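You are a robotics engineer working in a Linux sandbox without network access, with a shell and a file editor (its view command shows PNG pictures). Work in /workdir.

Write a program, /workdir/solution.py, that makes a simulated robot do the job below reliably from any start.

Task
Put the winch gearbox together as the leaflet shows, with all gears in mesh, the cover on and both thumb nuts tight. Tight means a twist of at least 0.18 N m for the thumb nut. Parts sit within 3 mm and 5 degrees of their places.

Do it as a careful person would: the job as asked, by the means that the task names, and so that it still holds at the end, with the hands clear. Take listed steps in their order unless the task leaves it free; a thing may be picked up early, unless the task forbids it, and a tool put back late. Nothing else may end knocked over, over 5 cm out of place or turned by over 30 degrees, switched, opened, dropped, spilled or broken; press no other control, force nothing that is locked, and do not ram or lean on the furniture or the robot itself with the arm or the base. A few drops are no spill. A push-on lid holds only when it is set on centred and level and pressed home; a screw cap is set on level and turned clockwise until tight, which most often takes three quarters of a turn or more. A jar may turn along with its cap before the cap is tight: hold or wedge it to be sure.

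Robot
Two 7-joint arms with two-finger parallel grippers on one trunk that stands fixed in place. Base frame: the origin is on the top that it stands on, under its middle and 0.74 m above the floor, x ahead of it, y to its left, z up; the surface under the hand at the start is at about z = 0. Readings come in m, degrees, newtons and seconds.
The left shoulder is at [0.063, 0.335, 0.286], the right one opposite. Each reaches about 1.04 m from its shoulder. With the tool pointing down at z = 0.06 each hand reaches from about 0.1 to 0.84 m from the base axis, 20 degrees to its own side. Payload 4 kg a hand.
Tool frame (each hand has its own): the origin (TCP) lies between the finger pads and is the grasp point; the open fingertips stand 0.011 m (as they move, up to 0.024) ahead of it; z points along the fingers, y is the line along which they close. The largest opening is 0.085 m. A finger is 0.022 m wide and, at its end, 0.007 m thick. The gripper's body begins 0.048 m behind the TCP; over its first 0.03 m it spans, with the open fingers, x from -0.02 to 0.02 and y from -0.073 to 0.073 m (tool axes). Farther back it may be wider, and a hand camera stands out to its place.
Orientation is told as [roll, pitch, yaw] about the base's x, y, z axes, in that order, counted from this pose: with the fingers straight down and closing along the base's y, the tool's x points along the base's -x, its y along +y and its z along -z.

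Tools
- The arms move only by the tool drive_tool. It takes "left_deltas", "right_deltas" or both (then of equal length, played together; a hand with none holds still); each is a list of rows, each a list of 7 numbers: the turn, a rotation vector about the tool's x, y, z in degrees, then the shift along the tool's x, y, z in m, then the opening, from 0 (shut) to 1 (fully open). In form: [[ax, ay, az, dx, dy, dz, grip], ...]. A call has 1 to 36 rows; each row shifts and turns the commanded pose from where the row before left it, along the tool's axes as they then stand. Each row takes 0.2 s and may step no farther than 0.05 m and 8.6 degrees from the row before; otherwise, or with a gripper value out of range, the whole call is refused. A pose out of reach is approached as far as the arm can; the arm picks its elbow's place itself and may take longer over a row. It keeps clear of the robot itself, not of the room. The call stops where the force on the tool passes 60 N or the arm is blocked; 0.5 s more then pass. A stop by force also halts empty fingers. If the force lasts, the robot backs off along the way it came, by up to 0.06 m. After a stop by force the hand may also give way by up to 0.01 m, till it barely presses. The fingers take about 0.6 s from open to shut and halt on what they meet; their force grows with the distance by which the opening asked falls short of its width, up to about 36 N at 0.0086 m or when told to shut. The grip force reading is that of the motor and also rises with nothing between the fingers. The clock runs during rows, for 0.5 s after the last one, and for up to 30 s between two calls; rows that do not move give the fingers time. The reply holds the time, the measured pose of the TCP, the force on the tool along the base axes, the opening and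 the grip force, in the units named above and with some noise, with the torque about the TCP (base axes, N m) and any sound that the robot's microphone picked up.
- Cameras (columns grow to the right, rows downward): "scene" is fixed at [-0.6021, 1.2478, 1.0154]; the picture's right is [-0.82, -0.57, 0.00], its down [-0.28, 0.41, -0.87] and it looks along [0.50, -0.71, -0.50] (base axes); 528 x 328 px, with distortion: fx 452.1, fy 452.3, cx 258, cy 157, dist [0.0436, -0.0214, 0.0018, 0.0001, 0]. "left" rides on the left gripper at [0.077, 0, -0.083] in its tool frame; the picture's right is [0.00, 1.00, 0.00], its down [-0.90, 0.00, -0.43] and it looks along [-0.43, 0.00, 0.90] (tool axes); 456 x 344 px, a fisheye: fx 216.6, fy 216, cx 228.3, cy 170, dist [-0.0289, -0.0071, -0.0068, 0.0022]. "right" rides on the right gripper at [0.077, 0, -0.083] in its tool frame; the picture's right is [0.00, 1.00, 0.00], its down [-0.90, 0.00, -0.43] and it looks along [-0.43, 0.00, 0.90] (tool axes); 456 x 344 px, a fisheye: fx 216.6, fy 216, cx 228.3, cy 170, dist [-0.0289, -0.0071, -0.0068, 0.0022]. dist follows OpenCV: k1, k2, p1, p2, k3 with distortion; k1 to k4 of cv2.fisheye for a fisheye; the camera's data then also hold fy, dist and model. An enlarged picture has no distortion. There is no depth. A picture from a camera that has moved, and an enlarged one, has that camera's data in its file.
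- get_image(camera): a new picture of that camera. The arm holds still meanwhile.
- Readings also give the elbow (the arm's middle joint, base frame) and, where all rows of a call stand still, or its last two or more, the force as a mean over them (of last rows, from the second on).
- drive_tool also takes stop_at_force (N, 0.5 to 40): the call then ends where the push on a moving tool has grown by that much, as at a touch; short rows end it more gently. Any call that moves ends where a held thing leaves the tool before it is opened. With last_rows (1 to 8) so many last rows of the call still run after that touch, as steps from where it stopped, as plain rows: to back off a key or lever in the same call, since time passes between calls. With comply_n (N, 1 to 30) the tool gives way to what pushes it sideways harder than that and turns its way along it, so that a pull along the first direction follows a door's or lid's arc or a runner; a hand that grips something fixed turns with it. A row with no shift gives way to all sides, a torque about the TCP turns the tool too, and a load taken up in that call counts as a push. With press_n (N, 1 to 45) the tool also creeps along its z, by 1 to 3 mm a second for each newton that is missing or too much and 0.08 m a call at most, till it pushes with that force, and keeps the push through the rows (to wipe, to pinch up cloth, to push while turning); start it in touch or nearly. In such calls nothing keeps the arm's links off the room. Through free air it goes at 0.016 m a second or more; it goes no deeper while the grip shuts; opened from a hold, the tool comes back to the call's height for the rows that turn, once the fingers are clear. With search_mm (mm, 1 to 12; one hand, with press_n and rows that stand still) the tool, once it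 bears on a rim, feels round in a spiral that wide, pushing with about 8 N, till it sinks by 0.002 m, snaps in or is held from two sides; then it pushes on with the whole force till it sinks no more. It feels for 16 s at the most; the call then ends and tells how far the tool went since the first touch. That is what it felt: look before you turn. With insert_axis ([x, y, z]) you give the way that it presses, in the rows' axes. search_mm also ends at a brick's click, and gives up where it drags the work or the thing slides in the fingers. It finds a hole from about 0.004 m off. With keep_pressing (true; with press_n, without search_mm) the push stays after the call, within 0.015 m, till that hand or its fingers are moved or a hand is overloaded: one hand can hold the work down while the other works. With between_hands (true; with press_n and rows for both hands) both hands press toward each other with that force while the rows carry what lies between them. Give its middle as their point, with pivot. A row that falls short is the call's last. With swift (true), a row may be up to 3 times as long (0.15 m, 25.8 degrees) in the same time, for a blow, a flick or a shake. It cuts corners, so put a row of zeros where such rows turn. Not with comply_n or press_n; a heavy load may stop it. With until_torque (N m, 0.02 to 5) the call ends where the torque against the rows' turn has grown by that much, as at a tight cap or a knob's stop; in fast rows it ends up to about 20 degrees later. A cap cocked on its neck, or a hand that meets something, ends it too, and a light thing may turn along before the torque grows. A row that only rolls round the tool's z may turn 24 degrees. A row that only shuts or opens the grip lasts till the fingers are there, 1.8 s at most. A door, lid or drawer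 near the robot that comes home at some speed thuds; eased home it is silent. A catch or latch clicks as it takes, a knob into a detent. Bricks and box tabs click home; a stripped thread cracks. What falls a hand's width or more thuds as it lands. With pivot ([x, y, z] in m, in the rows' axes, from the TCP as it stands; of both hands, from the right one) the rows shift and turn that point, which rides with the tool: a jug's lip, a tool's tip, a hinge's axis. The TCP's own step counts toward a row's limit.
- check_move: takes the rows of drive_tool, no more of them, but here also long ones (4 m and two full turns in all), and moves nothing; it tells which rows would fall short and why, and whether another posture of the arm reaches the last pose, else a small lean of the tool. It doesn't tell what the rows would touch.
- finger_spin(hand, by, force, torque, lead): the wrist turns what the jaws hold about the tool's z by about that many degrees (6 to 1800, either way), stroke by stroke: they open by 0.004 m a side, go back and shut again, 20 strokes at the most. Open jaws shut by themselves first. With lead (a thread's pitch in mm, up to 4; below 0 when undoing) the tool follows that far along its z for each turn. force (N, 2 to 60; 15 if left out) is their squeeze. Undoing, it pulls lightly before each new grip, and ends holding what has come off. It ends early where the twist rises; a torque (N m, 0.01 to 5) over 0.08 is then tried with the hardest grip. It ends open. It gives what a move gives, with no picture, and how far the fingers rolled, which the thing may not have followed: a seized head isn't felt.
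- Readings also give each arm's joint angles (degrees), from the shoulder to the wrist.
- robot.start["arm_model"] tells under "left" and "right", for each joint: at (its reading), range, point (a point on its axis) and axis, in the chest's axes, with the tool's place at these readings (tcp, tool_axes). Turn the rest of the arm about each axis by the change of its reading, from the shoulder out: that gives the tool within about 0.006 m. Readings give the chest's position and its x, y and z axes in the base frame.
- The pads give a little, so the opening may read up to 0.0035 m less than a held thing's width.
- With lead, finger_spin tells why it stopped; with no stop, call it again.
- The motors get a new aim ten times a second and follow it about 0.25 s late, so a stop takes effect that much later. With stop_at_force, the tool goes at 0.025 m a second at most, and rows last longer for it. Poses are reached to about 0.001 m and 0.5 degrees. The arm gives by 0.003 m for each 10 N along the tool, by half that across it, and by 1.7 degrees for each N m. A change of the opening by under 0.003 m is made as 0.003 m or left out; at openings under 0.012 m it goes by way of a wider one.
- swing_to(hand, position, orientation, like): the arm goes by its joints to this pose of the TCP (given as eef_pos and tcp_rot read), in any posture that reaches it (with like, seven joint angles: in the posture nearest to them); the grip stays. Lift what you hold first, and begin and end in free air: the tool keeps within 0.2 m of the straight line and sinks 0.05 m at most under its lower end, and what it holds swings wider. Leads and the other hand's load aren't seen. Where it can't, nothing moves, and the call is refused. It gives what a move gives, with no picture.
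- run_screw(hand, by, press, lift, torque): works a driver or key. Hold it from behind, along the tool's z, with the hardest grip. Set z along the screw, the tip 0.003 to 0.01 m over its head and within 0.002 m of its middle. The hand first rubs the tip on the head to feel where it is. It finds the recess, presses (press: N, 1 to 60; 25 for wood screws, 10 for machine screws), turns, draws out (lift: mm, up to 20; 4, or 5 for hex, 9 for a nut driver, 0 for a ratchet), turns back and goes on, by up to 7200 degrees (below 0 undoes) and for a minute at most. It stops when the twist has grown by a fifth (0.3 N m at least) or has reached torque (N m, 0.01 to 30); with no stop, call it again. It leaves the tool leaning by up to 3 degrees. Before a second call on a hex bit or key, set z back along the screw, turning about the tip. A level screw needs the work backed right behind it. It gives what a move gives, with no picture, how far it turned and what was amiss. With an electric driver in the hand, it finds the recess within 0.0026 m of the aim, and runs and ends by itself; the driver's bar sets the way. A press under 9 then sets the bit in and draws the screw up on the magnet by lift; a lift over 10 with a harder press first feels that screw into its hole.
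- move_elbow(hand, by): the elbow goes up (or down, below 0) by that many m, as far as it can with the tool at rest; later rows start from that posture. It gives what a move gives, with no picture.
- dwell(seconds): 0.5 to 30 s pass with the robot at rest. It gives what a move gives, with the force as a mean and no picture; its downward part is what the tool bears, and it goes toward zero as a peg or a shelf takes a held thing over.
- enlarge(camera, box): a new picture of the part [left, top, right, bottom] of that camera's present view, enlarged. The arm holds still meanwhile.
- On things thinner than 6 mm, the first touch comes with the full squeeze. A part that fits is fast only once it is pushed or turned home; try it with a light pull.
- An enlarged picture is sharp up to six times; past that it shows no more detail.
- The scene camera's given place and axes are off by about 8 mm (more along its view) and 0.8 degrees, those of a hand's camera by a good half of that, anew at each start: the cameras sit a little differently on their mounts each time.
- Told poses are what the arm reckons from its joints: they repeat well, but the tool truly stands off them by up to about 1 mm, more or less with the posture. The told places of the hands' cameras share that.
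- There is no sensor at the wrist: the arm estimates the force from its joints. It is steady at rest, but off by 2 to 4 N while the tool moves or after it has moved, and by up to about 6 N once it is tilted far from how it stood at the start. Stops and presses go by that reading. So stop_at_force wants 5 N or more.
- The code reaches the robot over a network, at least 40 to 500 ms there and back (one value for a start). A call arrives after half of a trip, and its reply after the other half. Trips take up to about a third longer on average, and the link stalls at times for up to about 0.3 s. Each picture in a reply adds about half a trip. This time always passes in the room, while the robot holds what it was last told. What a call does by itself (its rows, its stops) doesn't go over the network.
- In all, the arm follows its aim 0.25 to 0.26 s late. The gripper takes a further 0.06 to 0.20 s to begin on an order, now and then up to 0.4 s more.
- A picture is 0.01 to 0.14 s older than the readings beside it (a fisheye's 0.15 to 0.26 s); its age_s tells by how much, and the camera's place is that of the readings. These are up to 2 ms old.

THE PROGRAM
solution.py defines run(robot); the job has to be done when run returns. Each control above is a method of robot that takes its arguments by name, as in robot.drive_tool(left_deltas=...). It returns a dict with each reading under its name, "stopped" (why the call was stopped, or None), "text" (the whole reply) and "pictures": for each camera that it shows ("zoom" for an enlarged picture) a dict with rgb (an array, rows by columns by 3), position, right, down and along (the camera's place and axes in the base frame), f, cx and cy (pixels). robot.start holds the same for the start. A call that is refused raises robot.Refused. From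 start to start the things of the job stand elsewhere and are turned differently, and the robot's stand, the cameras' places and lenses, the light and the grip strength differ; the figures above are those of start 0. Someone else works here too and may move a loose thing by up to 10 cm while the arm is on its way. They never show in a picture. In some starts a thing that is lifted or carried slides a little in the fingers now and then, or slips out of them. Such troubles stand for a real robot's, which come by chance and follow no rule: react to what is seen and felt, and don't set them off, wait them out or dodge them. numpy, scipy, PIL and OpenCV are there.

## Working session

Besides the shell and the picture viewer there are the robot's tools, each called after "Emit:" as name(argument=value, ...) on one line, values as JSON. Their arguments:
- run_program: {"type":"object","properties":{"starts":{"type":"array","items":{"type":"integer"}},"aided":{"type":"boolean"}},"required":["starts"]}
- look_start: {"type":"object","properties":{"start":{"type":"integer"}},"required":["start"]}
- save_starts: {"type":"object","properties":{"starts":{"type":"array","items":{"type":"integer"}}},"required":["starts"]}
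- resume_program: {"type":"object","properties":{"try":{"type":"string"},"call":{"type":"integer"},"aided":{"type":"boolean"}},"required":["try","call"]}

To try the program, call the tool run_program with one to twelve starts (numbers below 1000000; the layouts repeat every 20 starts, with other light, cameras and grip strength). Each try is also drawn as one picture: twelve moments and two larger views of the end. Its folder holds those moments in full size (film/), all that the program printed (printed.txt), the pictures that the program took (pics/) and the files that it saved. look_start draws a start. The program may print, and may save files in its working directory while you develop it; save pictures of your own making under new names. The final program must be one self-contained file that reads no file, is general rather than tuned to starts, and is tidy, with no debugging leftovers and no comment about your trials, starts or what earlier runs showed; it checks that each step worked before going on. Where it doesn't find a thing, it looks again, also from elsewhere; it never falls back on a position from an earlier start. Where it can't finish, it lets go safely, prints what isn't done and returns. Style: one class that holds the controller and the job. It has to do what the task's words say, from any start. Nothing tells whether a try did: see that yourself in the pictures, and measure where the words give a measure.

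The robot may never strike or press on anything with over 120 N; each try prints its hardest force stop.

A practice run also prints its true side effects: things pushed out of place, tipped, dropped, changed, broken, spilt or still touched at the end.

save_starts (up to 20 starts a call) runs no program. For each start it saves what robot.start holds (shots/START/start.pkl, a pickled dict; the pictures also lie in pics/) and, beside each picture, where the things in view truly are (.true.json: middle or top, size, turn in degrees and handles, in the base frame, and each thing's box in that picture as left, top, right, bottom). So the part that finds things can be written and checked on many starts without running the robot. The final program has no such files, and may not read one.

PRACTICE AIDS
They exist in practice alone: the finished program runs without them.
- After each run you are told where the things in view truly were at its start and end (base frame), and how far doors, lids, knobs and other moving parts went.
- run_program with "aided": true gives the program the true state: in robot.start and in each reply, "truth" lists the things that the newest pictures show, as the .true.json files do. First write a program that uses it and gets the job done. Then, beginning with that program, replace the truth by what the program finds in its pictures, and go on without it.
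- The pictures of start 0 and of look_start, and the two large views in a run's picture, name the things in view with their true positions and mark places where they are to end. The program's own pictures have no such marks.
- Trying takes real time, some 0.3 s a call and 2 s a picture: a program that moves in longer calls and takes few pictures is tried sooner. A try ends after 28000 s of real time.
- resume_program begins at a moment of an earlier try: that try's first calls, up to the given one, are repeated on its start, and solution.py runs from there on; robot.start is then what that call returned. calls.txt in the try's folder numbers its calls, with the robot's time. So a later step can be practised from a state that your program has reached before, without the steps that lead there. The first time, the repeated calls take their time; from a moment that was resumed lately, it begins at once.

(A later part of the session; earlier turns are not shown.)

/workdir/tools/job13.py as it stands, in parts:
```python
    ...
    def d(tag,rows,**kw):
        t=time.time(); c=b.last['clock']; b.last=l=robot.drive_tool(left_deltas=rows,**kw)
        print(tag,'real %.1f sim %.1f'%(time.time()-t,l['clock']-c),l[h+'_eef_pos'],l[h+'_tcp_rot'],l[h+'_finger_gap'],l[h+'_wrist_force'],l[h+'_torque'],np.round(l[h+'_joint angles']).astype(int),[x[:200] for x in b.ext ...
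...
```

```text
truly, at the start (base frame, m): ring gear middle [0.357, 0.2, 0.02], turned -76.0 degrees; sun gear middle [0.191, 0.231, 0.026], turned -21.0 degrees; planet gear middle [0.291, 0.384, 0.021], turned -97.0 degrees; planet gear middle [0.369, 0.337, 0.026], turned -131.0 degrees; planet gear middle [0.221, 0.076, 0.026], turned -2.0 degrees; gear cover middle [0.35, -0.293, 0.029], turned -3.0 degrees; thumb nut middle [0.128, -0.172, 0.008], turned 163.0 degrees; thumb nut middle [0.192, -0.023, 0.02], turned -109.0 degrees; ignition coil box middle [0.302, 0.475, 0.028], turned -84.0 degrees; winch gear case middle [0.342, 0.0, 0.051], turned -90.0 degrees; winch leaflet middle [0.576, 0.033, 0.133], turned -93.0 degrees; winch board middle [0.312, 0.0, 0.006], turned -90.0 degrees; brake cylinder middle [0.202, 0.47, 0.023], turned -102.0 degrees; disc sander plug middle [0.8, 0.142, 0.2], turned 180.0 degrees
truly, at the end (base frame, m): ring gear middle [0.357, 0.2, 0.02], turned -76.0 degrees; sun gear middle [0.191, 0.231, 0.026], turned -21.0 degrees; planet gear middle [0.291, 0.384, 0.021], turned -97.0 degrees; planet gear middle [0.369, 0.337, 0.026], turned -131.0 degrees; planet gear middle [0.221, 0.076, 0.026], turned -2.0 degrees; gear cover middle [0.35, -0.293, 0.029], turned -3.0 degrees; thumb nut middle [0.128, -0.172, 0.008], turned 163.0 degrees; thumb nut middle [0.192, -0.023, 0.02], turned -109.0 degrees; red tape gun middle [0.315, -0.475, 0.029], turned 0.0 degrees; ignition coil box middle [0.302, 0.475, 0.028], turned -84.0 degrees; brake cylinder middle [0.202, 0.47, 0.023], turned -102.0 degrees
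began Mon Dec 28 11:15:03 2026
left [0.3  0.2  0.45] 180 n 23 real 21.5 [0.2989, 0.2001, 0.4504] [0.0, 0.2, -179.9] [ 52  -6  20  86   2 100 -32] []
right [ 0.3  -0.32  0.45] 180 n 23 real 21.0 [0.2991, -0.32, 0.449] [0.0, -0.1, 179.7] [ 29 -11  20  89   4 101  -9] []
right [0.342 0.    0.22 ] 320 n 18 real 8.0 [0.3425, 0.0001, 0.218] [0.1, 0.1, -40.1] [48 22 -2 96  0 62 90] []
right [ 0.3317394  -0.02819078  0.17      ] 250 n 9 real 10.8 [0.3322, -0.0281, 0.168] [-0.1, 0.1, -110.1] [ 58  23  14 107  -7  52  29] []
right [0.342 0.    0.22 ] 180 n 9 real 9.4 [0.3425, -0.0002, 0.2181] [-0.2, 0.0, 179.9] [ 71  23  31  97 -13  63 -36] []
right [ 0.2   -0.172  0.23 ] 220 n 5 real 3.9 [0.2002, -0.1724, 0.2284] [-0.2, -0.1, -140.0] [ 78  -9  26 130   5  59 -15] []
right [ 0.2   -0.023  0.23 ] 220 n 4 real 3.4 [0.2009, -0.0227, 0.2284] [-0.1, -0.1, -140.1] [ 81   9  19 112  -4  59 -21] []
right [ 0.35  -0.293  0.23 ] 220 n 7 real 9.2 [0.3497, -0.2943, 0.2286] [-0.1, 0.0, -140.1] [ 46   3  42 120  -3  58  37] []
right [ 0.4  -0.45  0.32] 220 n 5 real 8.8 [0.3997, -0.4507, 0.3189] [-0.1, -0.1, -140.1] [29 10 59 98 -9 77 71] []
left [0.342 0.    0.22 ] 40 n 18 real 11.9 [0.3408, 0.0002, 0.2192] [-0.2, -0.2, 39.9] [56 22  9 97 -4 62 94] []
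left [0.3317394  0.02819078 0.17      ] 110 n 9 real 11.2 [0.331, 0.0277, 0.1698] [0.0, 0.0, 109.9] [ 66  23  24 107 -12  52  34] []
left [0.342 0.    0.22 ] 180 n 9 real 12.3 [0.3414, 0.0, 0.2202] [-0.2, 0.2, 179.8] [ 80  25  44  97 -19  65 -31] []
left [0.291 0.384 0.23 ] 140 n 9 real 6.9 [0.2901, 0.384, 0.2296] [0.0, -0.2, 139.9] [ 62 -15  64 128  16  60  33] []
left [0.2   0.231 0.23 ] 140 n 4 real 4.2 [0.1996, 0.2312, 0.2299] [-0.1, -0.2, 139.9] [ 64 -16  22 134   7  61  -7] []
left [0.357 0.2   0.23 ] 140 n 4 real 7.6 [0.357, 0.2001, 0.2301] [0.0, -0.2, 140.0] [ 55   8  36 114  -6  59  24] []
left [0.4  0.45 0.32] 140 n 6 real 7.9 [0.3995, 0.4502, 0.3202] [0.0, -0.2, 140.0] [28 10 56 97 -8 77 70] []
ended Mon Dec 28 11:18:36 2026 213.6509404182434

start 27: the program ran to its end; ended at 56 s after 40 calls; force stops 0; side effects: none; picture: runs/015_start27/film.png
truly, at the start (base frame, m): ring gear middle [0.357, 0.1, 0.02], turned -76.0 degrees; sun gear middle [0.196, 0.018, 0.026], turned 38.0 degrees; planet gear middle [0.427, 0.234, 0.026], turned -31.0 degrees; planet gear middle [0.348, 0.269, 0.026], turned -71.0 degrees; planet gear middle [0.21, 0.209, 0.026], turned -13.0 degrees; gear cover middle [0.334, -0.341, 0.029], turned -95.0 degrees; thumb nut middle [0.154, -0.349, 0.008], turned 43.0 degrees; thumb nut middle [0.205, -0.189, 0.02], turned 90.0 degrees; winch leaflet middle [0.562, -0.089, 0.133], turned -91.0 degrees; winch gear case middle [0.342, -0.1, 0.051], turned -90.0 degrees; ignition coil box middle [0.302, 0.375, 0.028], turned -84.0 degrees; disc sander plug middle [0.8, 0.042, 0.2], turned 180.0 degrees; winch board middle [0.312, -0.1, 0.006], turned -90.0 degrees; disc sander cord middle [0.847,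 0.074, 0.148]; brake cylinder middle [0.202, 0.37, 0.023], turned -102.0 degrees
truly, at the end (base frame, m): ring gear middle [0.357, 0.1, 0.02], turned -76.0 degrees; sun gear middle [0.196, 0.018, 0.026], turned 38.0 degrees; planet gear middle [0.427, 0.234, 0.026], turned -31.0 degrees; planet gear middle [0.348, 0.269, 0.026], turned -71.0 degrees; planet gear middle [0.21, 0.209, 0.026], turned -13.0 degrees; gear cover middle [0.334, -0.341, 0.029], turned -95.0 degrees; thumb nut middle [0.154, -0.349, 0.008], turned 43.0 degrees; thumb nut middle [0.205, -0.189, 0.02], turned 90.0 degrees; ignition coil box middle [0.302, 0.375, 0.028], turned -84.0 degrees; red tape gun middle [0.315, -0.575, 0.029], turned 0.0 degrees; brake cylinder middle [0.202, 0.37, 0.023], turned -102.0 degrees
began Mon Dec 28 11:16:26 2026
left [0.3  0.2  0.45] 180 n 23 real 18.7 [0.3, 0.1998, 0.4509] [0.0, 0.1, -179.8] [-11  -5 -34  84  -3 100 -24] []
right [ 0.3  -0.32  0.45] 180 n 23 real 10.5 [0.3003, -0.3206, 0.4495] [0.1, -0.2, 180.0] [-24 -10 -20  88  -3 101   4] []
right [ 0.342 -0.1    0.22 ] 320 n 18 real 18.5 [0.3414, -0.1001, 0.2185] [-0.2, 0.1, -39.7] [  4  19 -46 108  16  60  84] []
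right [ 0.3317394  -0.12819078  0.17      ] 250 n 9 real 8.6 [0.3319, -0.1289, 0.168] [-0.2, -0.1, -110.1] [ 14  17 -28 117  10  48  22] []
right [ 0.342 -0.1    0.22 ] 180 n 9 real 5.3 [0.342, -0.1009, 0.2189] [0.1, 0.2, -179.7] [ 27  14 -14 108   4  58 -43] []
right [ 0.2   -0.349  0.23 ] 220 n 7 real 9.6 [0.1999, -0.3494, 0.2282] [0.0, -0.2, -139.9] [ 21 -21  19 137   8  63  33] []
right [ 0.205 -0.189  0.23 ] 220 n 4 real 6.7 [0.2048, -0.1893, 0.2281] [0.0, -0.1, -140.0] [ 30  -9 -12 130  -2  59   0] []
right [ 0.334 -0.341  0.23 ] 220 n 5 real 5.6 [0.3346, -0.3423, 0.2286] [-0.1, 0.0, -140.0] [ 12   1  15 122   0  58  43] []
right [ 0.4  -0.45  0.32] 220 n 4 real 3.7 [0.4005, -0.4509, 0.3184] [-0.1, 0.0, -140.0] [ 1  8 24 97 -3 76 64] []
left [ 0.342 -0.1    0.22 ] 40 n 18 real 14.6 [0.3427, -0.1007, 0.2206] [0.1, 0.0, 40.1] [ 27  44 -59  78  38  78  54] []
left [ 0.3317394  -0.07180922  0.17      ] 110 n 9 real 8.0 [0.3325, -0.0726, 0.171] [-0.1, 0.0, 110.0] [ 31  38 -41  89  27  63  -9] []
left [ 0.342 -0.1    0.22 ] 180 n 9 real 5.1 [0.3431, -0.1001, 0.2205] [0.1, -0.1, 180.0] [ 42  34 -24  79  14  70 -68] []
left [0.2   0.018 0.23 ] 140 n 5 real 3.8 [0.2002, 0.0179, 0.2302] [-0.1, 0.3, 140.2] [ 34  13 -38 110  10  60 -36] []
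left [0.357 0.1   0.23 ] 140 n 4 real 5.4 [0.3578, 0.0996, 0.2304] [0.0, 0.3, 140.2] [ 12  17 -33 105  11  61  -9] []
left [0.4  0.45 0.32] 140 n 9 real 9.5 [0.4002, 0.4504, 0.3199] [-0.1, 0.1, 140.1] [-30   8 -12  96   2  76  58] []
ended Mon Dec 28 11:19:44 2026 197.40954566001892

start 28: the program ran to its end; ended at 50 s after 42 calls; force stops 0; side effects: none; picture: runs/015_start28/film.png
truly, at the start (base frame, m): ring gear middle [0.357, 0.15, 0.02], turned -76.0 degrees; sun gear middle [0.214, -0.146, 0.026], turned -43.0 degrees; planet gear middle [0.265, 0.294, 0.026], turned 100.0 degrees; planet gear middle [0.402, 0.33, 0.022], turned -99.0 degrees; planet gear middle [0.188, 0.123, 0.026], turned -3.0 degrees; gear cover middle [0.356, -0.356, 0.029], turned -177.0 degrees; thumb nut middle [0.148, -0.259, 0.008], turned 167.0 degrees; thumb nut middle [0.194, -0.353, 0.02], turned 101.0 degrees; winch leaflet middle [0.576, -0.042, 0.133], turned -87.0 degrees; winch gear case middle [0.342, -0.05, 0.051], turned -90.0 degrees; winch board middle [0.312, -0.05, 0.006], turned -90.0 degrees; ignition coil box middle [0.302, 0.425, 0.028], turned -84.0 degrees; brake cylinder middle [0.202, 0.42, 0.023], turned -102.0 degrees; disc sander plug middle [0.8, 0.092, 0.2], turned 180.0 degrees
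truly, at the end (base frame, m): ring gear middle [0.357, 0.15, 0.02], turned -76.0 degrees; sun gear middle [0.214, -0.146, 0.026], turned -43.0 degrees; planet gear middle [0.265, 0.294, 0.026], turned 100.0 degrees; planet gear middle [0.402, 0.33, 0.022], turned -99.0 degrees; planet gear middle [0.188, 0.123, 0.026], turned -3.0 degrees; gear cover middle [0.356, -0.356, 0.029], turned -177.0 degrees; thumb nut middle [0.148, -0.259, 0.008], turned 167.0 degrees; thumb nut middle [0.194, -0.353, 0.02], turned 101.0 degrees; red tape gun middle [0.315, -0.525, 0.029], turned 0.0 degrees; ignition coil box middle [0.302, 0.425, 0.028], turned -84.0 degrees; brake cylinder middle [0.202, 0.42, 0.023], turned -102.0 degrees
began Mon Dec 28 11:15:02 2026
left [0.3  0.2  0.45] 180 n 23 real 20.5 [0.2998, 0.1997, 0.451] [0.0, 0.1, -179.7] [ 76  -8  39  86   5 100 -36] []
right [ 0.3  -0.32  0.45] 180 n 23 real 23.0 [0.2998, -0.3199, 0.449] [0.1, 0.3, -179.9] [-18 -10 -16  89  -3 100   3] []
right [ 0.342 -0.05   0.22 ] 320 n 18 real 9.3 [0.3422, -0.0498, 0.2184] [0.0, 0.0, -40.2] [ 13  23 -44 102  18  62  77] []
right [ 0.3317394  -0.07819078  0.17      ] 250 n 9 real 11.0 [0.3319, -0.0785, 0.168] [-0.1, 0.2, -110.1] [ 23  21 -25 112  11  49  16] []
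right [ 0.342 -0.05   0.22 ] 180 n 9 real 7.4 [0.3423, -0.05, 0.2191] [-0.1, 0.0, 179.9] [ 37  18 -10 103   4  60 -48] []
right [ 0.214 -0.146  0.23 ] 220 n 5 real 3.6 [0.2144, -0.1461, 0.2279] [0.2, -0.1, -140.1] [ 32  -3 -17 125  -1  58  -8] []
right [ 0.2   -0.259  0.23 ] 220 n 3 real 2.9 [0.2002, -0.2589, 0.2283] [0.1, 0.0, -140.1] [ 24 -16  -2 135   0  61  14] []
right [ 0.2   -0.353  0.23 ] 220 n 3 real 7.0 [0.1995, -0.3528, 0.2283] [0.1, 0.0, -140.1] [ 18 -21  18 137   7  63  35] []
right [ 0.356 -0.356  0.23 ] 220 n 4 real 7.7 [0.3561, -0.356, 0.2281] [0.1, -0.1, -140.1] [ 18   4  25 119  -2  58  48] []
right [ 0.4  -0.45  0.32] 220 n 4 real 5.5 [0.3999, -0.4509, 0.3185] [0.1, 0.1, -140.1] [ 8  8 32 97 -4 76 65] []
left [ 0.342 -0.05   0.22 ] 40 n 18 real 11.2 [0.3432, -0.0502, 0.2202] [0.1, -0.2, 40.4] [ 69  28  24  89 -12  66  97] []
left [ 0.3317394  -0.02180922  0.17      ] 110 n 9 real 12.1 [0.3326, -0.0216, 0.1699] [0.2, 0.0, 110.2] [ 80  31  42 100 -23  59  40] []
left [ 0.342 -0.05   0.22 ] 180 n 9 real 9.3 [0.3432, -0.0499, 0.2203] [0.1, 0.1, -179.9] [ 90  36  61  90 -33  74 -24] []
left [0.402 0.33  0.23 ] 140 n 9 real 5.8 [0.402, 0.3304, 0.2305] [-0.2, -0.2, 140.1] [ 50  15  62 112 -14  61  58] []
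left [0.357 0.15  0.23 ] 140 n 5 real 7.2 [0.3573, 0.1494, 0.2301] [-0.1, -0.1, 140.2] [ 78  15  58 111 -14  62  26] []
left [0.4  0.45 0.32] 140 n 8 real 10.9 [0.3993, 0.4505, 0.3199] [-0.1, -0.1, 140.2] [ 37  12  69  98 -12  78  75] []
ended Mon Dec 28 11:18:34 2026 212.1049735546112

start 29: the program ran to its end; ended at 61 s after 44 calls; force stops 0; side effects: none; picture: runs/015_start29/film.png
truly, at the start (base frame, m): ring gear middle [0.336, 0.043, 0.02], turned 90.0 degrees; sun gear middle [0.222, -0.113, 0.026], turned -90.0 degrees; planet gear middle [0.458, 0.187, 0.022], turned -49.0 degrees; planet gear middle [0.328, 0.153, 0.026], turned 155.0 degrees; planet gear middle [0.159, 0.112, 0.02], turned 114.0 degrees; gear cover middle [0.245, -0.434, 0.029], turned 2.0 degrees; thumb nut middle [0.129, -0.23, 0.008], turned -103.0 degrees; thumb nut middle [0.153, -0.275, 0.008], turned -109.0 degrees; winch leaflet middle [0.576, -0.197, 0.133], turned -87.0 degrees; ignition coil box middle [0.302, 0.325, 0.028], turned -84.0 degrees; winch gear case middle [0.342, -0.15, 0.051], turned -90.0 degrees; winch board middle [0.312, -0.15, 0.006], turned -90.0 degrees; disc sander cord middle [0.847, 0.024, 0.148]; cordless polisher middle [0.9, -0.251, 0.294], turned -180.0 degrees; cordless polisher trigger middle [0.9, -0.282, 0.308], slid to -0.0 (shut 0.0, open 0.006); brake cylinder middle [0.202, 0.32, 0.023], turned -102.0 degrees
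truly, at the end (base frame, m): ring gear middle [0.336, 0.043, 0.02], turned 90.0 degrees; sun gear middle [0.222, -0.113, 0.026], turned -90.0 degrees; planet gear middle [0.458, 0.187, 0.022], turned -49.0 degrees; planet gear middle [0.328, 0.153, 0.026], turned 155.0 degrees; planet gear middle [0.159, 0.112, 0.02], turned 114.0 degrees; gear cover middle [0.245, -0.434, 0.029], turned 2.0 degrees; thumb nut middle [0.129, -0.23, 0.008], turned -103.0 degrees; thumb nut middle [0.153, -0.275, 0.008], turned -109.0 degrees; ignition coil box middle [0.302, 0.325, 0.028], turned -84.0 degrees; red tape gun middle [0.315, -0.625, 0.029], turned 0.0 degrees; brake cylinder middle [0.202, 0.32, 0.023], turned -102.0 degrees; winch leaflet middle [0.576, -0.197, 0.133], turned -87.0 degrees; winch gear case middle [0.342, -0.15, 0.051], turned -90.0 degrees; winch board middle [0.312, -0.15, 0.006], turned -90.0 degrees
truly, parts that move: cordless polisher trigger slides from 0 (shut) to 6 (open) mm: -0 at the start, -0 to -0 on the way, -0 at the end; cordless polisher anvil turns from 0 (shut) to 360 (open) degrees: -0 at the start, -0 to -0 on the way, -0 at the end
began Mon Dec 28 11:15:56 2026
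left [0.3  0.2  0.45] 180 n 23 real 15.1 [0.3, 0.2, 0.4502] [0.2, 0.0, -179.9] [-10  -5 -33  84  -3 100 -23] []
right [ 0.3  -0.32  0.45] 180 n 23 real 10.8 [0.2993, -0.3201, 0.4497] [0.0, 0.3, -179.8] [-53 -13 -39  88  -8 102  13] []
right [ 0.342 -0.15   0.22 ] 320 n 18 real 14.2 [0.342, -0.1497, 0.2194] [0.1, 0.0, -40.2] [-16  19 -61 112  20  60  86] []
right [ 0.3317394  -0.17819078  0.17      ] 250 n 9 real 10.6 [0.3319, -0.1779, 0.1691] [0.0, 0.0, -110.0] [ -4  16 -40 121  14  47  26] []
right [ 0.342 -0.15   0.22 ] 180 n 9 real 6.8 [0.3424, -0.1503, 0.2195] [-0.2, 0.3, 179.8] [  9  11 -27 113   6  57 -39] []
right [ 0.2  -0.23  0.23] 220 n 5 real 8.7 [0.1999, -0.2294, 0.2289] [0.1, 0.0, -140.1] [  8 -15 -21 133  -6  61  15] []
right [ 0.2   -0.275  0.23 ] 220 n 2 real 6.5 [0.1997, -0.2746, 0.2291] [0.1, 0.0, -140.2] [  5 -18 -11 135  -4  62  26] []
right [ 0.245 -0.434  0.23 ] 220 n 4 real 7.2 [0.2445, -0.4339, 0.2287] [0.1, -0.1, -140.2] [ -4  -9  22 130   4  59  63] []
right [ 0.4  -0.45  0.32] 220 n 4 real 5.3 [0.3998, -0.45, 0.3193] [0.1, -0.1, -140.2] [-2  7 21 97 -2 76 62] []
left [ 0.342 -0.15   0.22 ] 40 n 18 real 13.2 [0.3418, -0.1489, 0.2187] [0.0, 0.0, 40.0] [ 34  49 -58  68  40  82  54] []
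left [ 0.3317394  -0.12180922  0.17      ] 110 n 9 real 11.0 [0.3318, -0.1213, 0.1688] [0.0, -0.2, 110.1] [ 36  43 -41  80  29  68 -11] []
left [ 0.342 -0.15   0.22 ] 180 n 9 real 5.7 [0.3427, -0.1497, 0.2189] [0.1, 0.1, -179.8] [ 47  40 -24  69  16  74 -71] []
left [0.458 0.187 0.23 ] 140 n 8 real 7.1 [0.4579, 0.1877, 0.2297] [0.0, 0.0, 139.9] [ -6  24 -37  96  16  65   5] []
left [0.2   0.112 0.23 ] 140 n 6 real 6.9 [0.2, 0.1127, 0.2299] [-0.1, 0.1, 140.0] [  7   0 -49 122   0  58 -16] []
left [ 0.222 -0.113  0.23 ] 140 n 6 real 6.8 [0.222, -0.1129, 0.2288] [0.0, 0.1, 140.0] [ 43  32 -43  87  23  70 -50] []
left [0.336 0.043 0.23 ] 140 n 5 real 3.9 [0.3358, 0.0437, 0.2296] [0.0, 0.1, 140.0] [ 12  23 -46 101  18  64 -24] []
left [0.4  0.45 0.32] 140 n 10 real 5.5 [0.3995, 0.4508, 0.3202] [0.0, 0.0, 140.0] [-46  10 -31  95   5  77  54] []
ended Mon Dec 28 11:19:25 2026 209.7415132522583

start 30: the program ran to its end; ended at 59 s after 40 calls; force stops 0; side effects: none; picture: runs/015_start30/film.png
truly, at the start (base frame, m): ring gear middle [0.357, 0.05, 0.02], turned -76.0 degrees; sun gear middle [0.151, -0.268, 0.014], turned -54.0 degrees; planet gear middle [0.399, 0.2, 0.026], turned -13.0 degrees; planet gear middle [0.264, 0.2, 0.026], turned 111.0 degrees; planet gear middle [0.182, 0.097, 0.026], turned -33.0 degrees; gear cover middle [0.352, -0.385, 0.029], turned -72.0 degrees; thumb nut middle [0.167, 0.016, 0.012], turned -79.0 degrees; thumb nut middle [0.216, -0.435, 0.02], turned 178.0 degrees; winch leaflet middle [0.579, -0.156, 0.133], turned -89.0 degrees; winch gear case middle [0.342, -0.15, 0.051], turned -90.0 degrees; winch board middle [0.312, -0.15, 0.006], turned -90.0 degrees; ignition coil box middle [0.302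, 0.325, 0.028], turned -84.0 degrees; brake cylinder middle [0.202, 0.32, 0.023], turned -102.0 degrees
truly, at the end (base frame, m): ring gear middle [0.357, 0.05, 0.02], turned -76.0 degrees; sun gear middle [0.151, -0.268, 0.014], turned -54.0 degrees; planet gear middle [0.399, 0.2, 0.026], turned -13.0 degrees; planet gear middle [0.264, 0.2, 0.026], turned 111.0 degrees; planet gear middle [0.182, 0.097, 0.026], turned -33.0 degrees; gear cover middle [0.352, -0.385, 0.029], turned -72.0 degrees; thumb nut middle [0.167, 0.016, 0.012], turned -79.0 degrees; thumb nut middle [0.216, -0.435, 0.02], turned 178.0 degrees; ignition coil box middle [0.302, 0.325, 0.028], turned -84.0 degrees; red tape gun middle [0.315, -0.625, 0.029], turned 0.0 degrees; brake cylinder middle [0.202, 0.32, 0.023], turned -102.0 degrees; winch leaflet middle [0.579, -0.156, 0.133], turned -89.0 degrees; winch gear case middle [0.342, -0.15, 0.051], turned -90.0 degrees; winch board middle [0.312, -0.15, 0.006], turned -90.0 degrees
began Mon Dec 28 11:15:01 2026
left [0.3  0.2  0.45] 180 n 23 real 22.0 [0.2994, 0.2002, 0.4496] [0.1, 0.1, -179.8] [ -7  -5 -31  84  -3 100 -24] []
right [ 0.3  -0.32  0.45] 180 n 23 real 22.0 [0.2992, -0.3202, 0.4507] [0.0, 0.3, 179.7] [-13 -10 -11  88  -2 101   1] []
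right [ 0.342 -0.15   0.22 ] 320 n 18 real 19.2 [0.3422, -0.15, 0.2197] [-0.1, 0.0, -40.3] [ 10  12 -26 112   6  57 101] []
right [ 0.3317394  -0.17819078  0.17      ] 250 n 9 real 5.6 [0.3314, -0.178, 0.1699] [0.2, -0.2, -110.2] [ 18  12 -14 122   4  46  36] []
right [ 0.342 -0.15   0.22 ] 180 n 9 real 6.2 [0.3417, -0.1503, 0.2204] [0.0, 0.2, 179.9] [ 28  10  -4 113   1  57 -34] []
right [ 0.2   -0.268  0.23 ] 220 n 5 real 8.4 [0.1996, -0.2676, 0.2295] [0.1, 0.1, -140.2] [ 24 -17   0 136   0  62  16] []
right [ 0.216 -0.435  0.23 ] 220 n 4 real 7.9 [0.2157, -0.4356, 0.2296] [0.1, 0.0, -140.2] [ 16 -17  38 133  12  61  55] []
right [ 0.352 -0.385  0.23 ] 220 n 4 real 5.6 [0.3526, -0.3855, 0.2294] [0.1, 0.0, -140.2] [ 22   4  36 119  -3  58  54] []
right [ 0.4  -0.45  0.32] 220 n 3 real 4.8 [0.4003, -0.4507, 0.32] [0.1, 0.1, -140.2] [14  8 40 97 -5 77 66] []
left [ 0.342 -0.15   0.22 ] 40 n 18 real 21.4 [0.3423, -0.1497, 0.218] [0.1, -0.1, 39.9] [ 34  49 -56  68  39  82  55] []
left [ 0.3317394  -0.12180922  0.17      ] 110 n 9 real 7.1 [0.3331, -0.1215, 0.1686] [-0.1, -0.1, 109.9] [ 37  43 -40  80  28  67 -10] []
left [ 0.342 -0.15   0.22 ] 180 n 9 real 8.8 [0.343, -0.1495, 0.2187] [0.1, 0.0, 179.9] [ 48  40 -23  69  15  74 -70] []
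left [0.2   0.016 0.23 ] 140 n 5 real 8.1 [0.2003, 0.0167, 0.228] [-0.3, 0.0, 140.1] [ 33  14 -40 110  10  60 -37] []
left [0.357 0.05  0.23 ] 140 n 4 real 6.5 [0.3573, 0.0509, 0.2287] [-0.3, 0.0, 140.2] [ 19  22 -33  99  13  63 -16] []
left [0.4  0.45 0.32] 140 n 10 real 6.0 [0.399, 0.4504, 0.3187] [0.0, 0.0, 140.1] [-30   8 -12  96   2  76  58] []
ended Mon Dec 28 11:18:50 2026 229.30652952194214

start 31: the program ran to its end; ended at 49 s after 42 calls; force stops 0; side effects: none; picture: runs/015_start31/film.png
truly, at the start (base frame, m): ring gear middle [0.307, 0.2, 0.02], turned -76.0 degrees; sun gear middle [0.128, 0.075, 0.026], turned 131.0 degrees; planet gear middle [0.279, 0.344, 0.026], turned 41.0 degrees; planet gear middle [0.192, 0.366, 0.026], turned -111.0 degrees; planet gear middle [0.117, 0.201, 0.022], turned 153.0 degrees; gear cover middle [0.256, -0.232, 0.029], turned 99.0 degrees; thumb nut middle [0.172, -0.018, 0.02], turned 24.0 degrees; thumb nut middle [0.096, -0.158, 0.008], turned 101.0 degrees; winch leaflet middle [0.515, -0.032, 0.133], turned -89.0 degrees; winch gear case middle [0.292, 0.0, 0.051], turned -90.0 degrees; winch board middle [0.262, 0.0, 0.006], turned -90.0 degrees; ignition coil box middle [0.252, 0.475, 0.028], turned -84.0 degrees; disc sander plug middle [0.75, 0.142, 0.2], turned 180.0 degrees; brake cylinder middle [0.152, 0.47, 0.023], turned -102.0 degrees
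truly, at the end (base frame, m): ring gear middle [0.307, 0.2, 0.02], turned -76.0 degrees; sun gear middle [0.128, 0.075, 0.026], turned 131.0 degrees; planet gear middle [0.279, 0.344, 0.026], turned 41.0 degrees; planet gear middle [0.192, 0.366, 0.026], turned -111.0 degrees; planet gear middle [0.117, 0.201, 0.022], turned 153.0 degrees; gear cover middle [0.256, -0.232, 0.029], turned 99.0 degrees; thumb nut middle [0.172, -0.018, 0.02], turned 24.0 degrees; thumb nut middle [0.096, -0.158, 0.008], turned 101.0 degrees; red tape gun middle [0.265, -0.475, 0.029], turned 0.0 degrees; ignition coil box middle [0.252, 0.475, 0.028], turned -84.0 degrees; brake cylinder middle [0.152, 0.47, 0.023], turned -102.0 degrees
began Mon Dec 28 11:14:59 2026
left [0.3  0.2  0.45] 180 n 23 real 21.8 [0.2997, 0.2001, 0.4511] [0.3, 0.0, 179.9] [ 34  -5   5  85   0 100 -29] []
right [ 0.3  -0.32  0.45] 180 n 23 real 21.2 [0.299, -0.3204, 0.4481] [-0.1, -0.1, 179.7] [ 34 -11  24  90   4 101 -10] []
right [0.292 0.    0.22 ] 320 n 18 real 8.8 [0.2921, 0.0008, 0.2182] [0.0, 0.0, -40.3] [ 56  18   2 102  -1  60  86] []
right [ 0.2817394  -0.02819078  0.17      ] 250 n 9 real 9.5 [0.2815, -0.0281, 0.1677] [-0.2, 0.1, -110.1] [ 66  19  17 112  -8  49  24] []
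right [0.292 0.    0.22 ] 180 n 9 real 10.8 [0.2917, 0.0005, 0.2181] [0.0, 0.1, 179.9] [ 80  20  33 103 -12  61 -42] []
right [ 0.2   -0.018  0.23 ] 220 n 5 real 3.7 [0.1999, -0.0177, 0.2287] [0.0, 0.3, -139.9] [ 85  10  22 112  -4  59 -21] []
right [ 0.2   -0.158  0.23 ] 220 n 4 real 3.3 [0.1995, -0.1575, 0.2276] [0.0, 0.3, -140.0] [ 82  -8  27 129   4  58 -17] []
right [ 0.256 -0.232  0.23 ] 220 n 3 real 4.1 [0.2553, -0.232, 0.2281] [0.0, 0.3, -140.0] [ 73 -11  40 130   8  58   2] []
right [ 0.4  -0.45  0.32] 220 n 7 real 9.2 [0.3987, -0.4508, 0.3177] [0.0, 0.3, -140.0] [ 97 -18 101  98  18  78  41] []
left [0.292 0.    0.22 ] 40 n 18 real 14.8 [0.292, 0.0001, 0.2207] [0.2, -0.2, 39.7] [ 46  19 -12 101   5  61  81] []
left [0.2817394  0.02819078 0.17      ] 110 n 9 real 7.4 [0.2817, 0.0279, 0.1706] [-0.1, 0.0, 109.8] [ 57  19   4 112  -2  50  18] []
left [0.292 0.    0.22 ] 180 n 9 real 13.7 [0.2922, 0.0003, 0.2209] [0.2, 0.1, 179.7] [ 68  18  17 102  -6  60 -48] []
left [0.2   0.201 0.23 ] 140 n 5 real 7.0 [0.1996, 0.2015, 0.2306] [-0.2, 0.0, 139.8] [ 66 -12  18 132   5  60 -10] []
left [0.2   0.075 0.23 ] 140 n 3 real 3.9 [0.1997, 0.0748, 0.2304] [-0.2, 0.0, 139.8] [ 70   3  10 119   0  58 -20] []
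left [0.307 0.2   0.23 ] 140 n 4 real 4.4 [0.3067, 0.2003, 0.2307] [-0.2, 0.0, 139.8] [ 51   1  24 121   0  58  13] []
left [0.4  0.45 0.32] 140 n 7 real 10.0 [0.4002, 0.45, 0.3211] [-0.2, 0.0, 139.8] [25  9 53 97 -7 77 69] []
ended Mon Dec 28 11:18:28 2026 209.55006670951843
```

```bash
cd /workdir; grep -h -E "began|ended" runs/015_*/printed.txt | paste - -
```

```text
began Mon Dec 28 11:15:47 2026	ended Mon Dec 28 11:19:04 2026 196.80847764015198
began Mon Dec 28 11:16:27 2026	ended Mon Dec 28 11:19:52 2026 204.74748396873474
began Mon Dec 28 11:15:52 2026	ended Mon Dec 28 11:19:05 2026 192.62103414535522
began Mon Dec 28 11:16:25 2026	ended Mon Dec 28 11:20:11 2026 226.08057165145874
began Mon Dec 28 11:16:31 2026	ended Mon Dec 28 11:19:41 2026 190.13385891914368
began Mon Dec 28 11:15:50 2026	ended Mon Dec 28 11:18:59 2026 188.32610821723938
began Mon Dec 28 11:15:03 2026	ended Mon Dec 28 11:18:36 2026 213.6509404182434
began Mon Dec 28 11:16:26 2026	ended Mon Dec 28 11:19:44 2026 197.40954566001892
began Mon Dec 28 11:15:02 2026	ended Mon Dec 28 11:18:34 2026 212.1049735546112
began Mon Dec 28 11:15:56 2026	ended Mon Dec 28 11:19:25 2026 209.7415132522583
began Mon Dec 28 11:15:01 2026	ended Mon Dec 28 11:18:50 2026 229.30652952194214
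began Mon Dec 28 11:14:59 2026	ended Mon Dec 28 11:18:28 2026 209.55006670951843
```

Emit:
run_program(starts=[32,33,34,35,36,37,39], aided=true)

```text
start 32: the program ran to its end; ended at 52 s after 40 calls; force stops 0; side effects: none; picture: runs/016_start32/film.png
truly, at the start (base frame, m): ring gear middle [0.357, 0.05, 0.02], turned -76.0 degrees; sun gear middle [0.197, 0.207, 0.026], turned 98.0 degrees; planet gear middle [0.348, 0.202, 0.026], turned 116.0 degrees; planet gear middle [0.28, 0.188, 0.026], turned 64.0 degrees; planet gear middle [0.179, -0.192, 0.026], turned -2.0 degrees; gear cover middle [0.347, -0.422, 0.029], turned -171.0 degrees; thumb nut middle [0.183, -0.326, 0.02], turned -141.0 degrees; thumb nut middle [0.205, -0.486, 0.02], turned -154.0 degrees; winch leaflet middle [0.567, -0.072, 0.133], turned -89.0 degrees; disc sander plug middle [0.8, -0.008, 0.2], turned 180.0 degrees; disc sander cord middle [0.847, 0.024, 0.148]; winch gear case middle [0.342, -0.15, 0.051], turned -90.0 degrees; winch board middle [0.312, -0.15, 0.006], turned -90.0 degrees; ignition coil box middle [0.302, 0.325, 0.028], turned -84.0 degrees
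truly, at the end (base frame, m): ring gear middle [0.357, 0.05, 0.02], turned -76.0 degrees; sun gear middle [0.197, 0.207, 0.026], turned 98.0 degrees; planet gear middle [0.348, 0.202, 0.026], turned 116.0 degrees; planet gear middle [0.28, 0.188, 0.026], turned 64.0 degrees; planet gear middle [0.179, -0.192, 0.026], turned -2.0 degrees; gear cover middle [0.347, -0.422, 0.029], turned -171.0 degrees; thumb nut middle [0.183, -0.326, 0.02], turned -141.0 degrees; thumb nut middle [0.205, -0.486, 0.02], turned -154.0 degrees; ignition coil box middle [0.302, 0.325, 0.028], turned -84.0 degrees; red tape gun middle [0.315, -0.625, 0.029], turned 0.0 degrees; brake cylinder middle [0.202, 0.32, 0.023], turned -102.0 degrees; winch gear case middle [0.342, -0.15, 0.051], turned -90.0 degrees; winch board middle [0.312, -0.15, 0.006], turned -90.0 degrees
began Mon Dec 28 11:21:28 2026
ended Mon Dec 28 11:24:20 2026 172.20323085784912

start 33: the program ran to its end; ended at 68 s after 42 calls; force stops 0; side effects: none; picture: runs/016_start33/film.png
truly, at the start (base frame, m): ring gear middle [0.371, 0.039, 0.02], turned -87.0 degrees; sun gear middle [0.158, -0.215, 0.014], turned 137.0 degrees; planet gear middle [0.322, 0.167, 0.026], turned -138.0 degrees; planet gear middle [0.251, 0.17, 0.026], turned -68.0 degrees; planet gear middle [0.157, 0.126, 0.02], turned 129.0 degrees; gear cover middle [0.357, -0.402, 0.029], turned -99.0 degrees; thumb nut middle [0.18, -0.146, 0.02], turned -24.0 degrees; thumb nut middle [0.162, -0.408, 0.008], turned 88.0 degrees; winch leaflet middle [0.567, -0.121, 0.133], turned -91.0 degrees; winch gear case middle [0.342, -0.15, 0.051], turned -90.0 degrees; winch board middle [0.312, -0.15, 0.006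], turned -90.0 degrees; ignition coil box middle [0.302, 0.325, 0.028], turned -84.0 degrees; disc sander plug middle [0.8, -0.008, 0.2], turned 180.0 degrees; cordless polisher middle [0.9, -0.251, 0.294], turned -180.0 degrees; brake cylinder middle [0.202, 0.32, 0.023], turned -102.0 degrees; battery pack middle [0.9, -0.25, 0.172], turned -180.0 degrees
truly, at the end (base frame, m): ring gear middle [0.371, 0.039, 0.02], turned -87.0 degrees; sun gear middle [0.158, -0.215, 0.014], turned 137.0 degrees; planet gear middle [0.322, 0.167, 0.026], turned -138.0 degrees; planet gear middle [0.251, 0.17, 0.026], turned -68.0 degrees; planet gear middle [0.157, 0.126, 0.02], turned 129.0 degrees; gear cover middle [0.357, -0.402, 0.029], turned -99.0 degrees; thumb nut middle [0.18, -0.146, 0.02], turned -24.0 degrees; thumb nut middle [0.162, -0.408, 0.008], turned 88.0 degrees; ignition coil box middle [0.302, 0.325, 0.028], turned -84.0 degrees; red tape gun middle [0.315, -0.625, 0.029], turned 0.0 degrees; brake cylinder middle [0.202, 0.32, 0.023], turned -102.0 degrees; winch gear case middle [0.342, -0.15, 0.051], turned -90.0 degrees; winch leaflet middle [0.567, -0.121, 0.133], turned -91.0 degrees; winch board middle [0.312, -0.15, 0.006], turned -90.0 degrees
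began Mon Dec 28 11:21:28 2026
ended Mon Dec 28 11:25:25 2026 236.94519543647766

start 34: the program ran to its end; ended at 59 s after 42 calls; force stops 0; side effects: none; picture: runs/016_start34/film.png
truly, at the start (base frame, m): ring gear middle [0.363, 0.061, 0.02], turned -5.0 degrees; sun gear middle [0.184, -0.259, 0.026], turned 134.0 degrees; planet gear middle [0.264, 0.169, 0.026], turned -16.0 degrees; planet gear middle [0.343, 0.232, 0.021], turned 112.0 degrees; planet gear middle [0.232, 0.085, 0.026], turned -16.0 degrees; gear cover middle [0.366, -0.399, 0.029], turned 91.0 degrees; thumb nut middle [0.222, -0.055, 0.02], turned -169.0 degrees; thumb nut middle [0.236, -0.34, 0.02], turned -57.0 degrees; winch leaflet middle [0.563, -0.273, 0.133], turned -90.0 degrees; winch gear case middle [0.342, -0.15, 0.051], turned -90.0 degrees; ignition coil box middle [0.302, 0.325, 0.028], turned -84.0 degrees; winch board middle [0.312, -0.15, 0.006], turned -90.0 degrees; disc sander plug middle [0.8, -0.008, 0.2], turned 180.0 degrees; brake cylinder middle [0.202, 0.32, 0.023], turned -102.0 degrees
truly, at the end (base frame, m): ring gear middle [0.363, 0.061, 0.02], turned -5.0 degrees; sun gear middle [0.184, -0.259, 0.026], turned 134.0 degrees; planet gear middle [0.264, 0.169, 0.026], turned -16.0 degrees; planet gear middle [0.343, 0.232, 0.021], turned 112.0 degrees; planet gear middle [0.232, 0.085, 0.026], turned -16.0 degrees; gear cover middle [0.366, -0.399, 0.029], turned 91.0 degrees; thumb nut middle [0.222, -0.055, 0.02], turned -169.0 degrees; thumb nut middle [0.236, -0.34, 0.02], turned -57.0 degrees; ignition coil box middle [0.302, 0.325, 0.028], turned -84.0 degrees; winch leaflet middle [0.563, -0.273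, 0.133], turned -90.0 degrees; red tape gun middle [0.315, -0.625, 0.029], turned 0.0 degrees; brake cylinder middle [0.202, 0.32, 0.023], turned -102.0 degrees; winch gear case middle [0.342, -0.15, 0.051], turned -90.0 degrees; winch board middle [0.312, -0.15, 0.006], turned -90.0 degrees
began Mon Dec 28 11:21:58 2026
ended Mon Dec 28 11:25:16 2026 197.37248969078064

start 35: the program ran to its end; ended at 58 s after 40 calls; force stops 0; side effects: none; picture: runs/016_start35/film.png
truly, at the start (base frame, m): ring gear middle [0.357, 0.05, 0.02], turned -76.0 degrees; sun gear middle [0.161, 0.134, 0.019], turned 16.0 degrees; planet gear middle [0.341, 0.19, 0.026], turned -6.0 degrees; planet gear middle [0.277, 0.16, 0.026], turned -53.0 degrees; planet gear middle [0.141, -0.216, 0.014], turned -56.0 degrees; gear cover middle [0.306, -0.408, 0.029], turned 162.0 degrees; thumb nut middle [0.22, -0.085, 0.02], turned 31.0 degrees; thumb nut middle [0.213, -0.134, 0.02], turned -178.0 degrees; winch leaflet middle [0.564, -0.18, 0.133], turned -90.0 degrees; winch gear case middle [0.342, -0.15, 0.051], turned -90.0 degrees; winch board middle [0.312, -0.15, 0.006], turned -90.0 degrees; ignition coil box middle [0.302, 0.325, 0.028], turned -84.0 degrees; disc sander plug middle [0.8, -0.008, 0.2], turned 180.0 degrees; cordless polisher middle [0.9, -0.251, 0.294], turned -180.0 degrees; brake cylinder middle [0.202, 0.32, 0.023], turned -102.0 degrees; battery pack middle [0.9, -0.25, 0.172], turned -180.0 degrees
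truly, at the end (base frame, m): ring gear middle [0.357, 0.05, 0.02], turned -76.0 degrees; sun gear middle [0.161, 0.134, 0.019], turned 16.0 degrees; planet gear middle [0.341, 0.19, 0.026], turned -6.0 degrees; planet gear middle [0.277, 0.16, 0.026], turned -53.0 degrees; planet gear middle [0.141, -0.216, 0.014], turned -56.0 degrees; gear cover middle [0.306, -0.408, 0.029], turned 162.0 degrees; thumb nut middle [0.22, -0.085, 0.02], turned 31.0 degrees; thumb nut middle [0.213, -0.134, 0.02], turned -178.0 degrees; ignition coil box middle [0.302, 0.325, 0.028], turned -84.0 degrees; red tape gun middle [0.315, -0.625, 0.029], turned 0.0 degrees; brake cylinder middle [0.202, 0.32, 0.023], turned -102.0 degrees; winch leaflet middle [0.564, -0.18, 0.133], turned -90.0 degrees; winch gear case middle [0.342, -0.15, 0.051], turned -90.0 degrees; winch board middle [0.312, -0.15, 0.006], turned -90.0 degrees
began Mon Dec 28 11:21:59 2026
ended Mon Dec 28 11:25:15 2026 195.9943506717682

start 36: the program ran to its end; ended at 66 s after 40 calls; force stops 0; side effects: none; picture: runs/016_start36/film.png
truly, at the start (base frame, m): ring gear middle [0.288, 0.058, 0.02], turned -10.0 degrees; sun gear middle [0.092, -0.224, 0.014], turned -110.0 degrees; planet gear middle [0.371, 0.173, 0.026], turned 71.0 degrees; planet gear middle [0.264, 0.198, 0.026], turned -168.0 degrees; planet gear middle [0.129, -0.1, 0.026], turned 30.0 degrees; gear cover middle [0.287, -0.417, 0.029], turned -77.0 degrees; thumb nut middle [0.159, -0.262, 0.02], turned 162.0 degrees; thumb nut middle [0.161, -0.335, 0.02], turned 121.0 degrees; winch leaflet middle [0.529, -0.149, 0.133], turned -91.0 degrees; disc sander plug middle [0.75, -0.008, 0.2], turned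 180.0 degrees; winch gear case middle [0.292, -0.15, 0.051], turned -90.0 degrees; winch board middle [0.262, -0.15, 0.006], turned -90.0 degrees; disc sander cord middle [0.797, 0.024, 0.148]; red tape gun middle [0.265, -0.625, 0.029], turned 0.0 degrees; cordless polisher trigger middle [0.85, -0.282, 0.308], slid to -0.0 (shut 0.0, open 0.006); ignition coil box middle [0.252, 0.325, 0.028], turned -84.0 degrees
truly, at the end (base frame, m): ring gear middle [0.288, 0.058, 0.02], turned -10.0 degrees; sun gear middle [0.092, -0.224, 0.014], turned -110.0 degrees; planet gear middle [0.371, 0.173, 0.026], turned 71.0 degrees; planet gear middle [0.264, 0.198, 0.026], turned -168.0 degrees; planet gear middle [0.129, -0.1, 0.026], turned 30.0 degrees; gear cover middle [0.287, -0.417, 0.029], turned -77.0 degrees; thumb nut middle [0.159, -0.262, 0.02], turned 162.0 degrees; thumb nut middle [0.161, -0.335, 0.02], turned 121.0 degrees; ignition coil box middle [0.252, 0.325, 0.028], turned -84.0 degrees; red tape gun middle [0.265, -0.625, 0.029], turned 0.0 degrees; winch leaflet middle [0.529, -0.149, 0.133], turned -91.0 degrees; brake cylinder middle [0.152, 0.32, 0.023], turned -102.0 degrees; winch gear case middle [0.292, -0.15, 0.051], turned -90.0 degrees
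truly, parts that move: cordless polisher trigger slides from 0 (shut) to 6 (open) mm: -0 at the start, -0 to -0 on the way, -0 at the end
began Mon Dec 28 11:21:27 2026
ended Mon Dec 28 11:25:09 2026 221.32179403305054

start 37: the program ran to its end; ended at 73 s after 42 calls; force stops 0; side effects: none; picture: runs/016_start37/film.png
truly, at the start (base frame, m): ring gear middle [0.357, 0.15, 0.02], turned -76.0 degrees; sun gear middle [0.197, 0.277, 0.026], turned 127.0 degrees; planet gear middle [0.422, 0.307, 0.026], turned 83.0 degrees; planet gear middle [0.273, 0.271, 0.026], turned -98.0 degrees; planet gear middle [0.165, 0.038, 0.021], turned 82.0 degrees; gear cover middle [0.312, -0.294, 0.029], turned 119.0 degrees; thumb nut middle [0.207, -0.108, 0.02], turned -174.0 degrees; thumb nut middle [0.166, -0.232, 0.01], turned 117.0 degrees; winch leaflet middle [0.571, -0.049, 0.133], turned -93.0 degrees; winch gear case middle [0.342, -0.05, 0.051], turned -90.0 degrees; winch board middle [0.312, -0.05, 0.006], turned -90.0 degrees; ignition coil box middle [0.302, 0.425, 0.028], turned -84.0 degrees; disc sander plug middle [0.8, 0.092, 0.2], turned 180.0 degrees; brake cylinder middle [0.202, 0.42, 0.023], turned -102.0 degrees
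truly, at the end (base frame, m): ring gear middle [0.357, 0.15, 0.02], turned -76.0 degrees; sun gear middle [0.197, 0.277, 0.026], turned 127.0 degrees; planet gear middle [0.422, 0.307, 0.026], turned 83.0 degrees; planet gear middle [0.273, 0.271, 0.026], turned -98.0 degrees; planet gear middle [0.165, 0.038, 0.021], turned 82.0 degrees; gear cover middle [0.312, -0.294, 0.029], turned 119.0 degrees; thumb nut middle [0.207, -0.108, 0.02], turned -174.0 degrees; thumb nut middle [0.166, -0.232, 0.01], turned 117.0 degrees; red tape gun middle [0.315, -0.525, 0.029], turned 0.0 degrees; ignition coil box middle [0.302, 0.425, 0.028], turned -84.0 degrees; brake cylinder middle [0.202, 0.42, 0.023], turned -102.0 degrees
began Mon Dec 28 11:21:27 2026
ended Mon Dec 28 11:25:26 2026 238.86967706680298

start 39: the program ran to its end; ended at 69 s after 42 calls; force stops 0; side effects: none; picture: runs/016_start39/film.png
truly, at the start (base frame, m): ring gear middle [0.357, 0.05, 0.02], turned -76.0 degrees; sun gear middle [0.178, -0.029, 0.026], turned 163.0 degrees; planet gear middle [0.403, 0.23, 0.022], turned 104.0 degrees; planet gear middle [0.304, 0.206, 0.026], turned 84.0 degrees; planet gear middle [0.184, 0.167, 0.026], turned -47.0 degrees; gear cover middle [0.29, -0.404, 0.029], turned 5.0 degrees; thumb nut middle [0.154, -0.298, 0.008], turned 81.0 degrees; thumb nut middle [0.186, -0.237, 0.02], turned -40.0 degrees; winch leaflet middle [0.573, -0.173, 0.133], turned -87.0 degrees; winch gear case middle [0.342, -0.15, 0.051], turned -90.0 degrees; winch board middle [0.312, -0.15, 0.006], turned -90.0 degrees; ignition coil box middle [0.302, 0.325, 0.028], turned -84.0 degrees; disc sander plug middle [0.8, -0.008, 0.2],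 turned 180.0 degrees; brake cylinder middle [0.202, 0.32, 0.023], turned -102.0 degrees
truly, at the end (base frame, m): ring gear middle [0.357, 0.05, 0.02], turned -76.0 degrees; sun gear middle [0.178, -0.029, 0.026], turned 163.0 degrees; planet gear middle [0.403, 0.23, 0.022], turned 104.0 degrees; planet gear middle [0.304, 0.206, 0.026], turned 84.0 degrees; planet gear middle [0.184, 0.167, 0.026], turned -47.0 degrees; gear cover middle [0.29, -0.404, 0.029], turned 5.0 degrees; thumb nut middle [0.154, -0.298, 0.008], turned 81.0 degrees; thumb nut middle [0.186, -0.237, 0.02], turned -40.0 degrees; ignition coil box middle [0.302, 0.325, 0.028], turned -84.0 degrees; red tape gun middle [0.315, -0.625, 0.029], turned 0.0 degrees; brake cylinder middle [0.202, 0.32, 0.023], turned -102.0 degrees; winch leaflet middle [0.573, -0.173, 0.133], turned -87.0 degrees; winch gear case middle [0.342, -0.15, 0.051], turned -90.0 degrees; winch board middle [0.312, -0.15, 0.006], turned -90.0 degrees
began Mon Dec 28 11:21:58 2026
ended Mon Dec 28 11:25:43 2026 224.0664210319519
```

```bash
cd /workdir; awk 'NR%4==0' tmp/load.txt; du -sh runs
```

```text
11:21:22 291 0.03 0.08 0.03 1/129 2678 1
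11:22:02 627 0.01 0.07 0.03 1/156 2762 15
11:22:43 672 0.42 0.16 0.06 1/156 2790 15
11:23:23 699 0.33 0.17 0.06 1/157 2819 15
11:24:03 720 0.17 0.15 0.06 2/157 2847 15
11:24:43 671 0.26 0.17 0.07 1/153 2884 13
11:25:24 527 0.20 0.17 0.07 1/143 2912 10
736M	runs
```

```bash
cd /workdir; df -h . | tail -1; rm -rf runs/01[356]_*/pics runs/01[56]_*/film; mkdir -p data; for n in 20 21 22 23 24 25 26 27 28 29 30 31; do cp runs/015_start$n/log.pkl data/$n.pkl; done; for n in 32 33 34 35 36 37 39; do cp runs/016_start$n/log.pkl data/$n.pkl; done; cp runs/013_start38/log.pkl data/38.pkl; rm runs/01[356]_*/log.pkl
python3 - <<'EOF'
import pickle,numpy as np,cv2
ims=[]
for n,tag,k in ((20,'thumb nut',1),(30,'thumb nut',1),(38,'thumb nut',1),(37,'thumb nut',1),(38,'planet gear',0),(38,'planet gear',2),(23,'sun gear',0),(35,'sun gear',0),(22,'planet gear',0)):
    L=[l for l in pickle.load(open('data/%d.pkl'%n,'rb')) if l['tag']==tag]
    im=L[k]['pic']['rgb'][78:378,78:378,::-1]
    im=(255*(im/255.)**0.6).astype(np.uint8)
    ims.append(cv2.resize(im,(510,510),interpolation=cv2.INTER_CUBIC))
cv2.imwrite('tmp/a.png',np.vstack([np.hstack(ims[i:i+3]) for i in (0,3,6)]))
EOF
```

```text
/dev/vda        252G  2.2G   80G   3% /
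```

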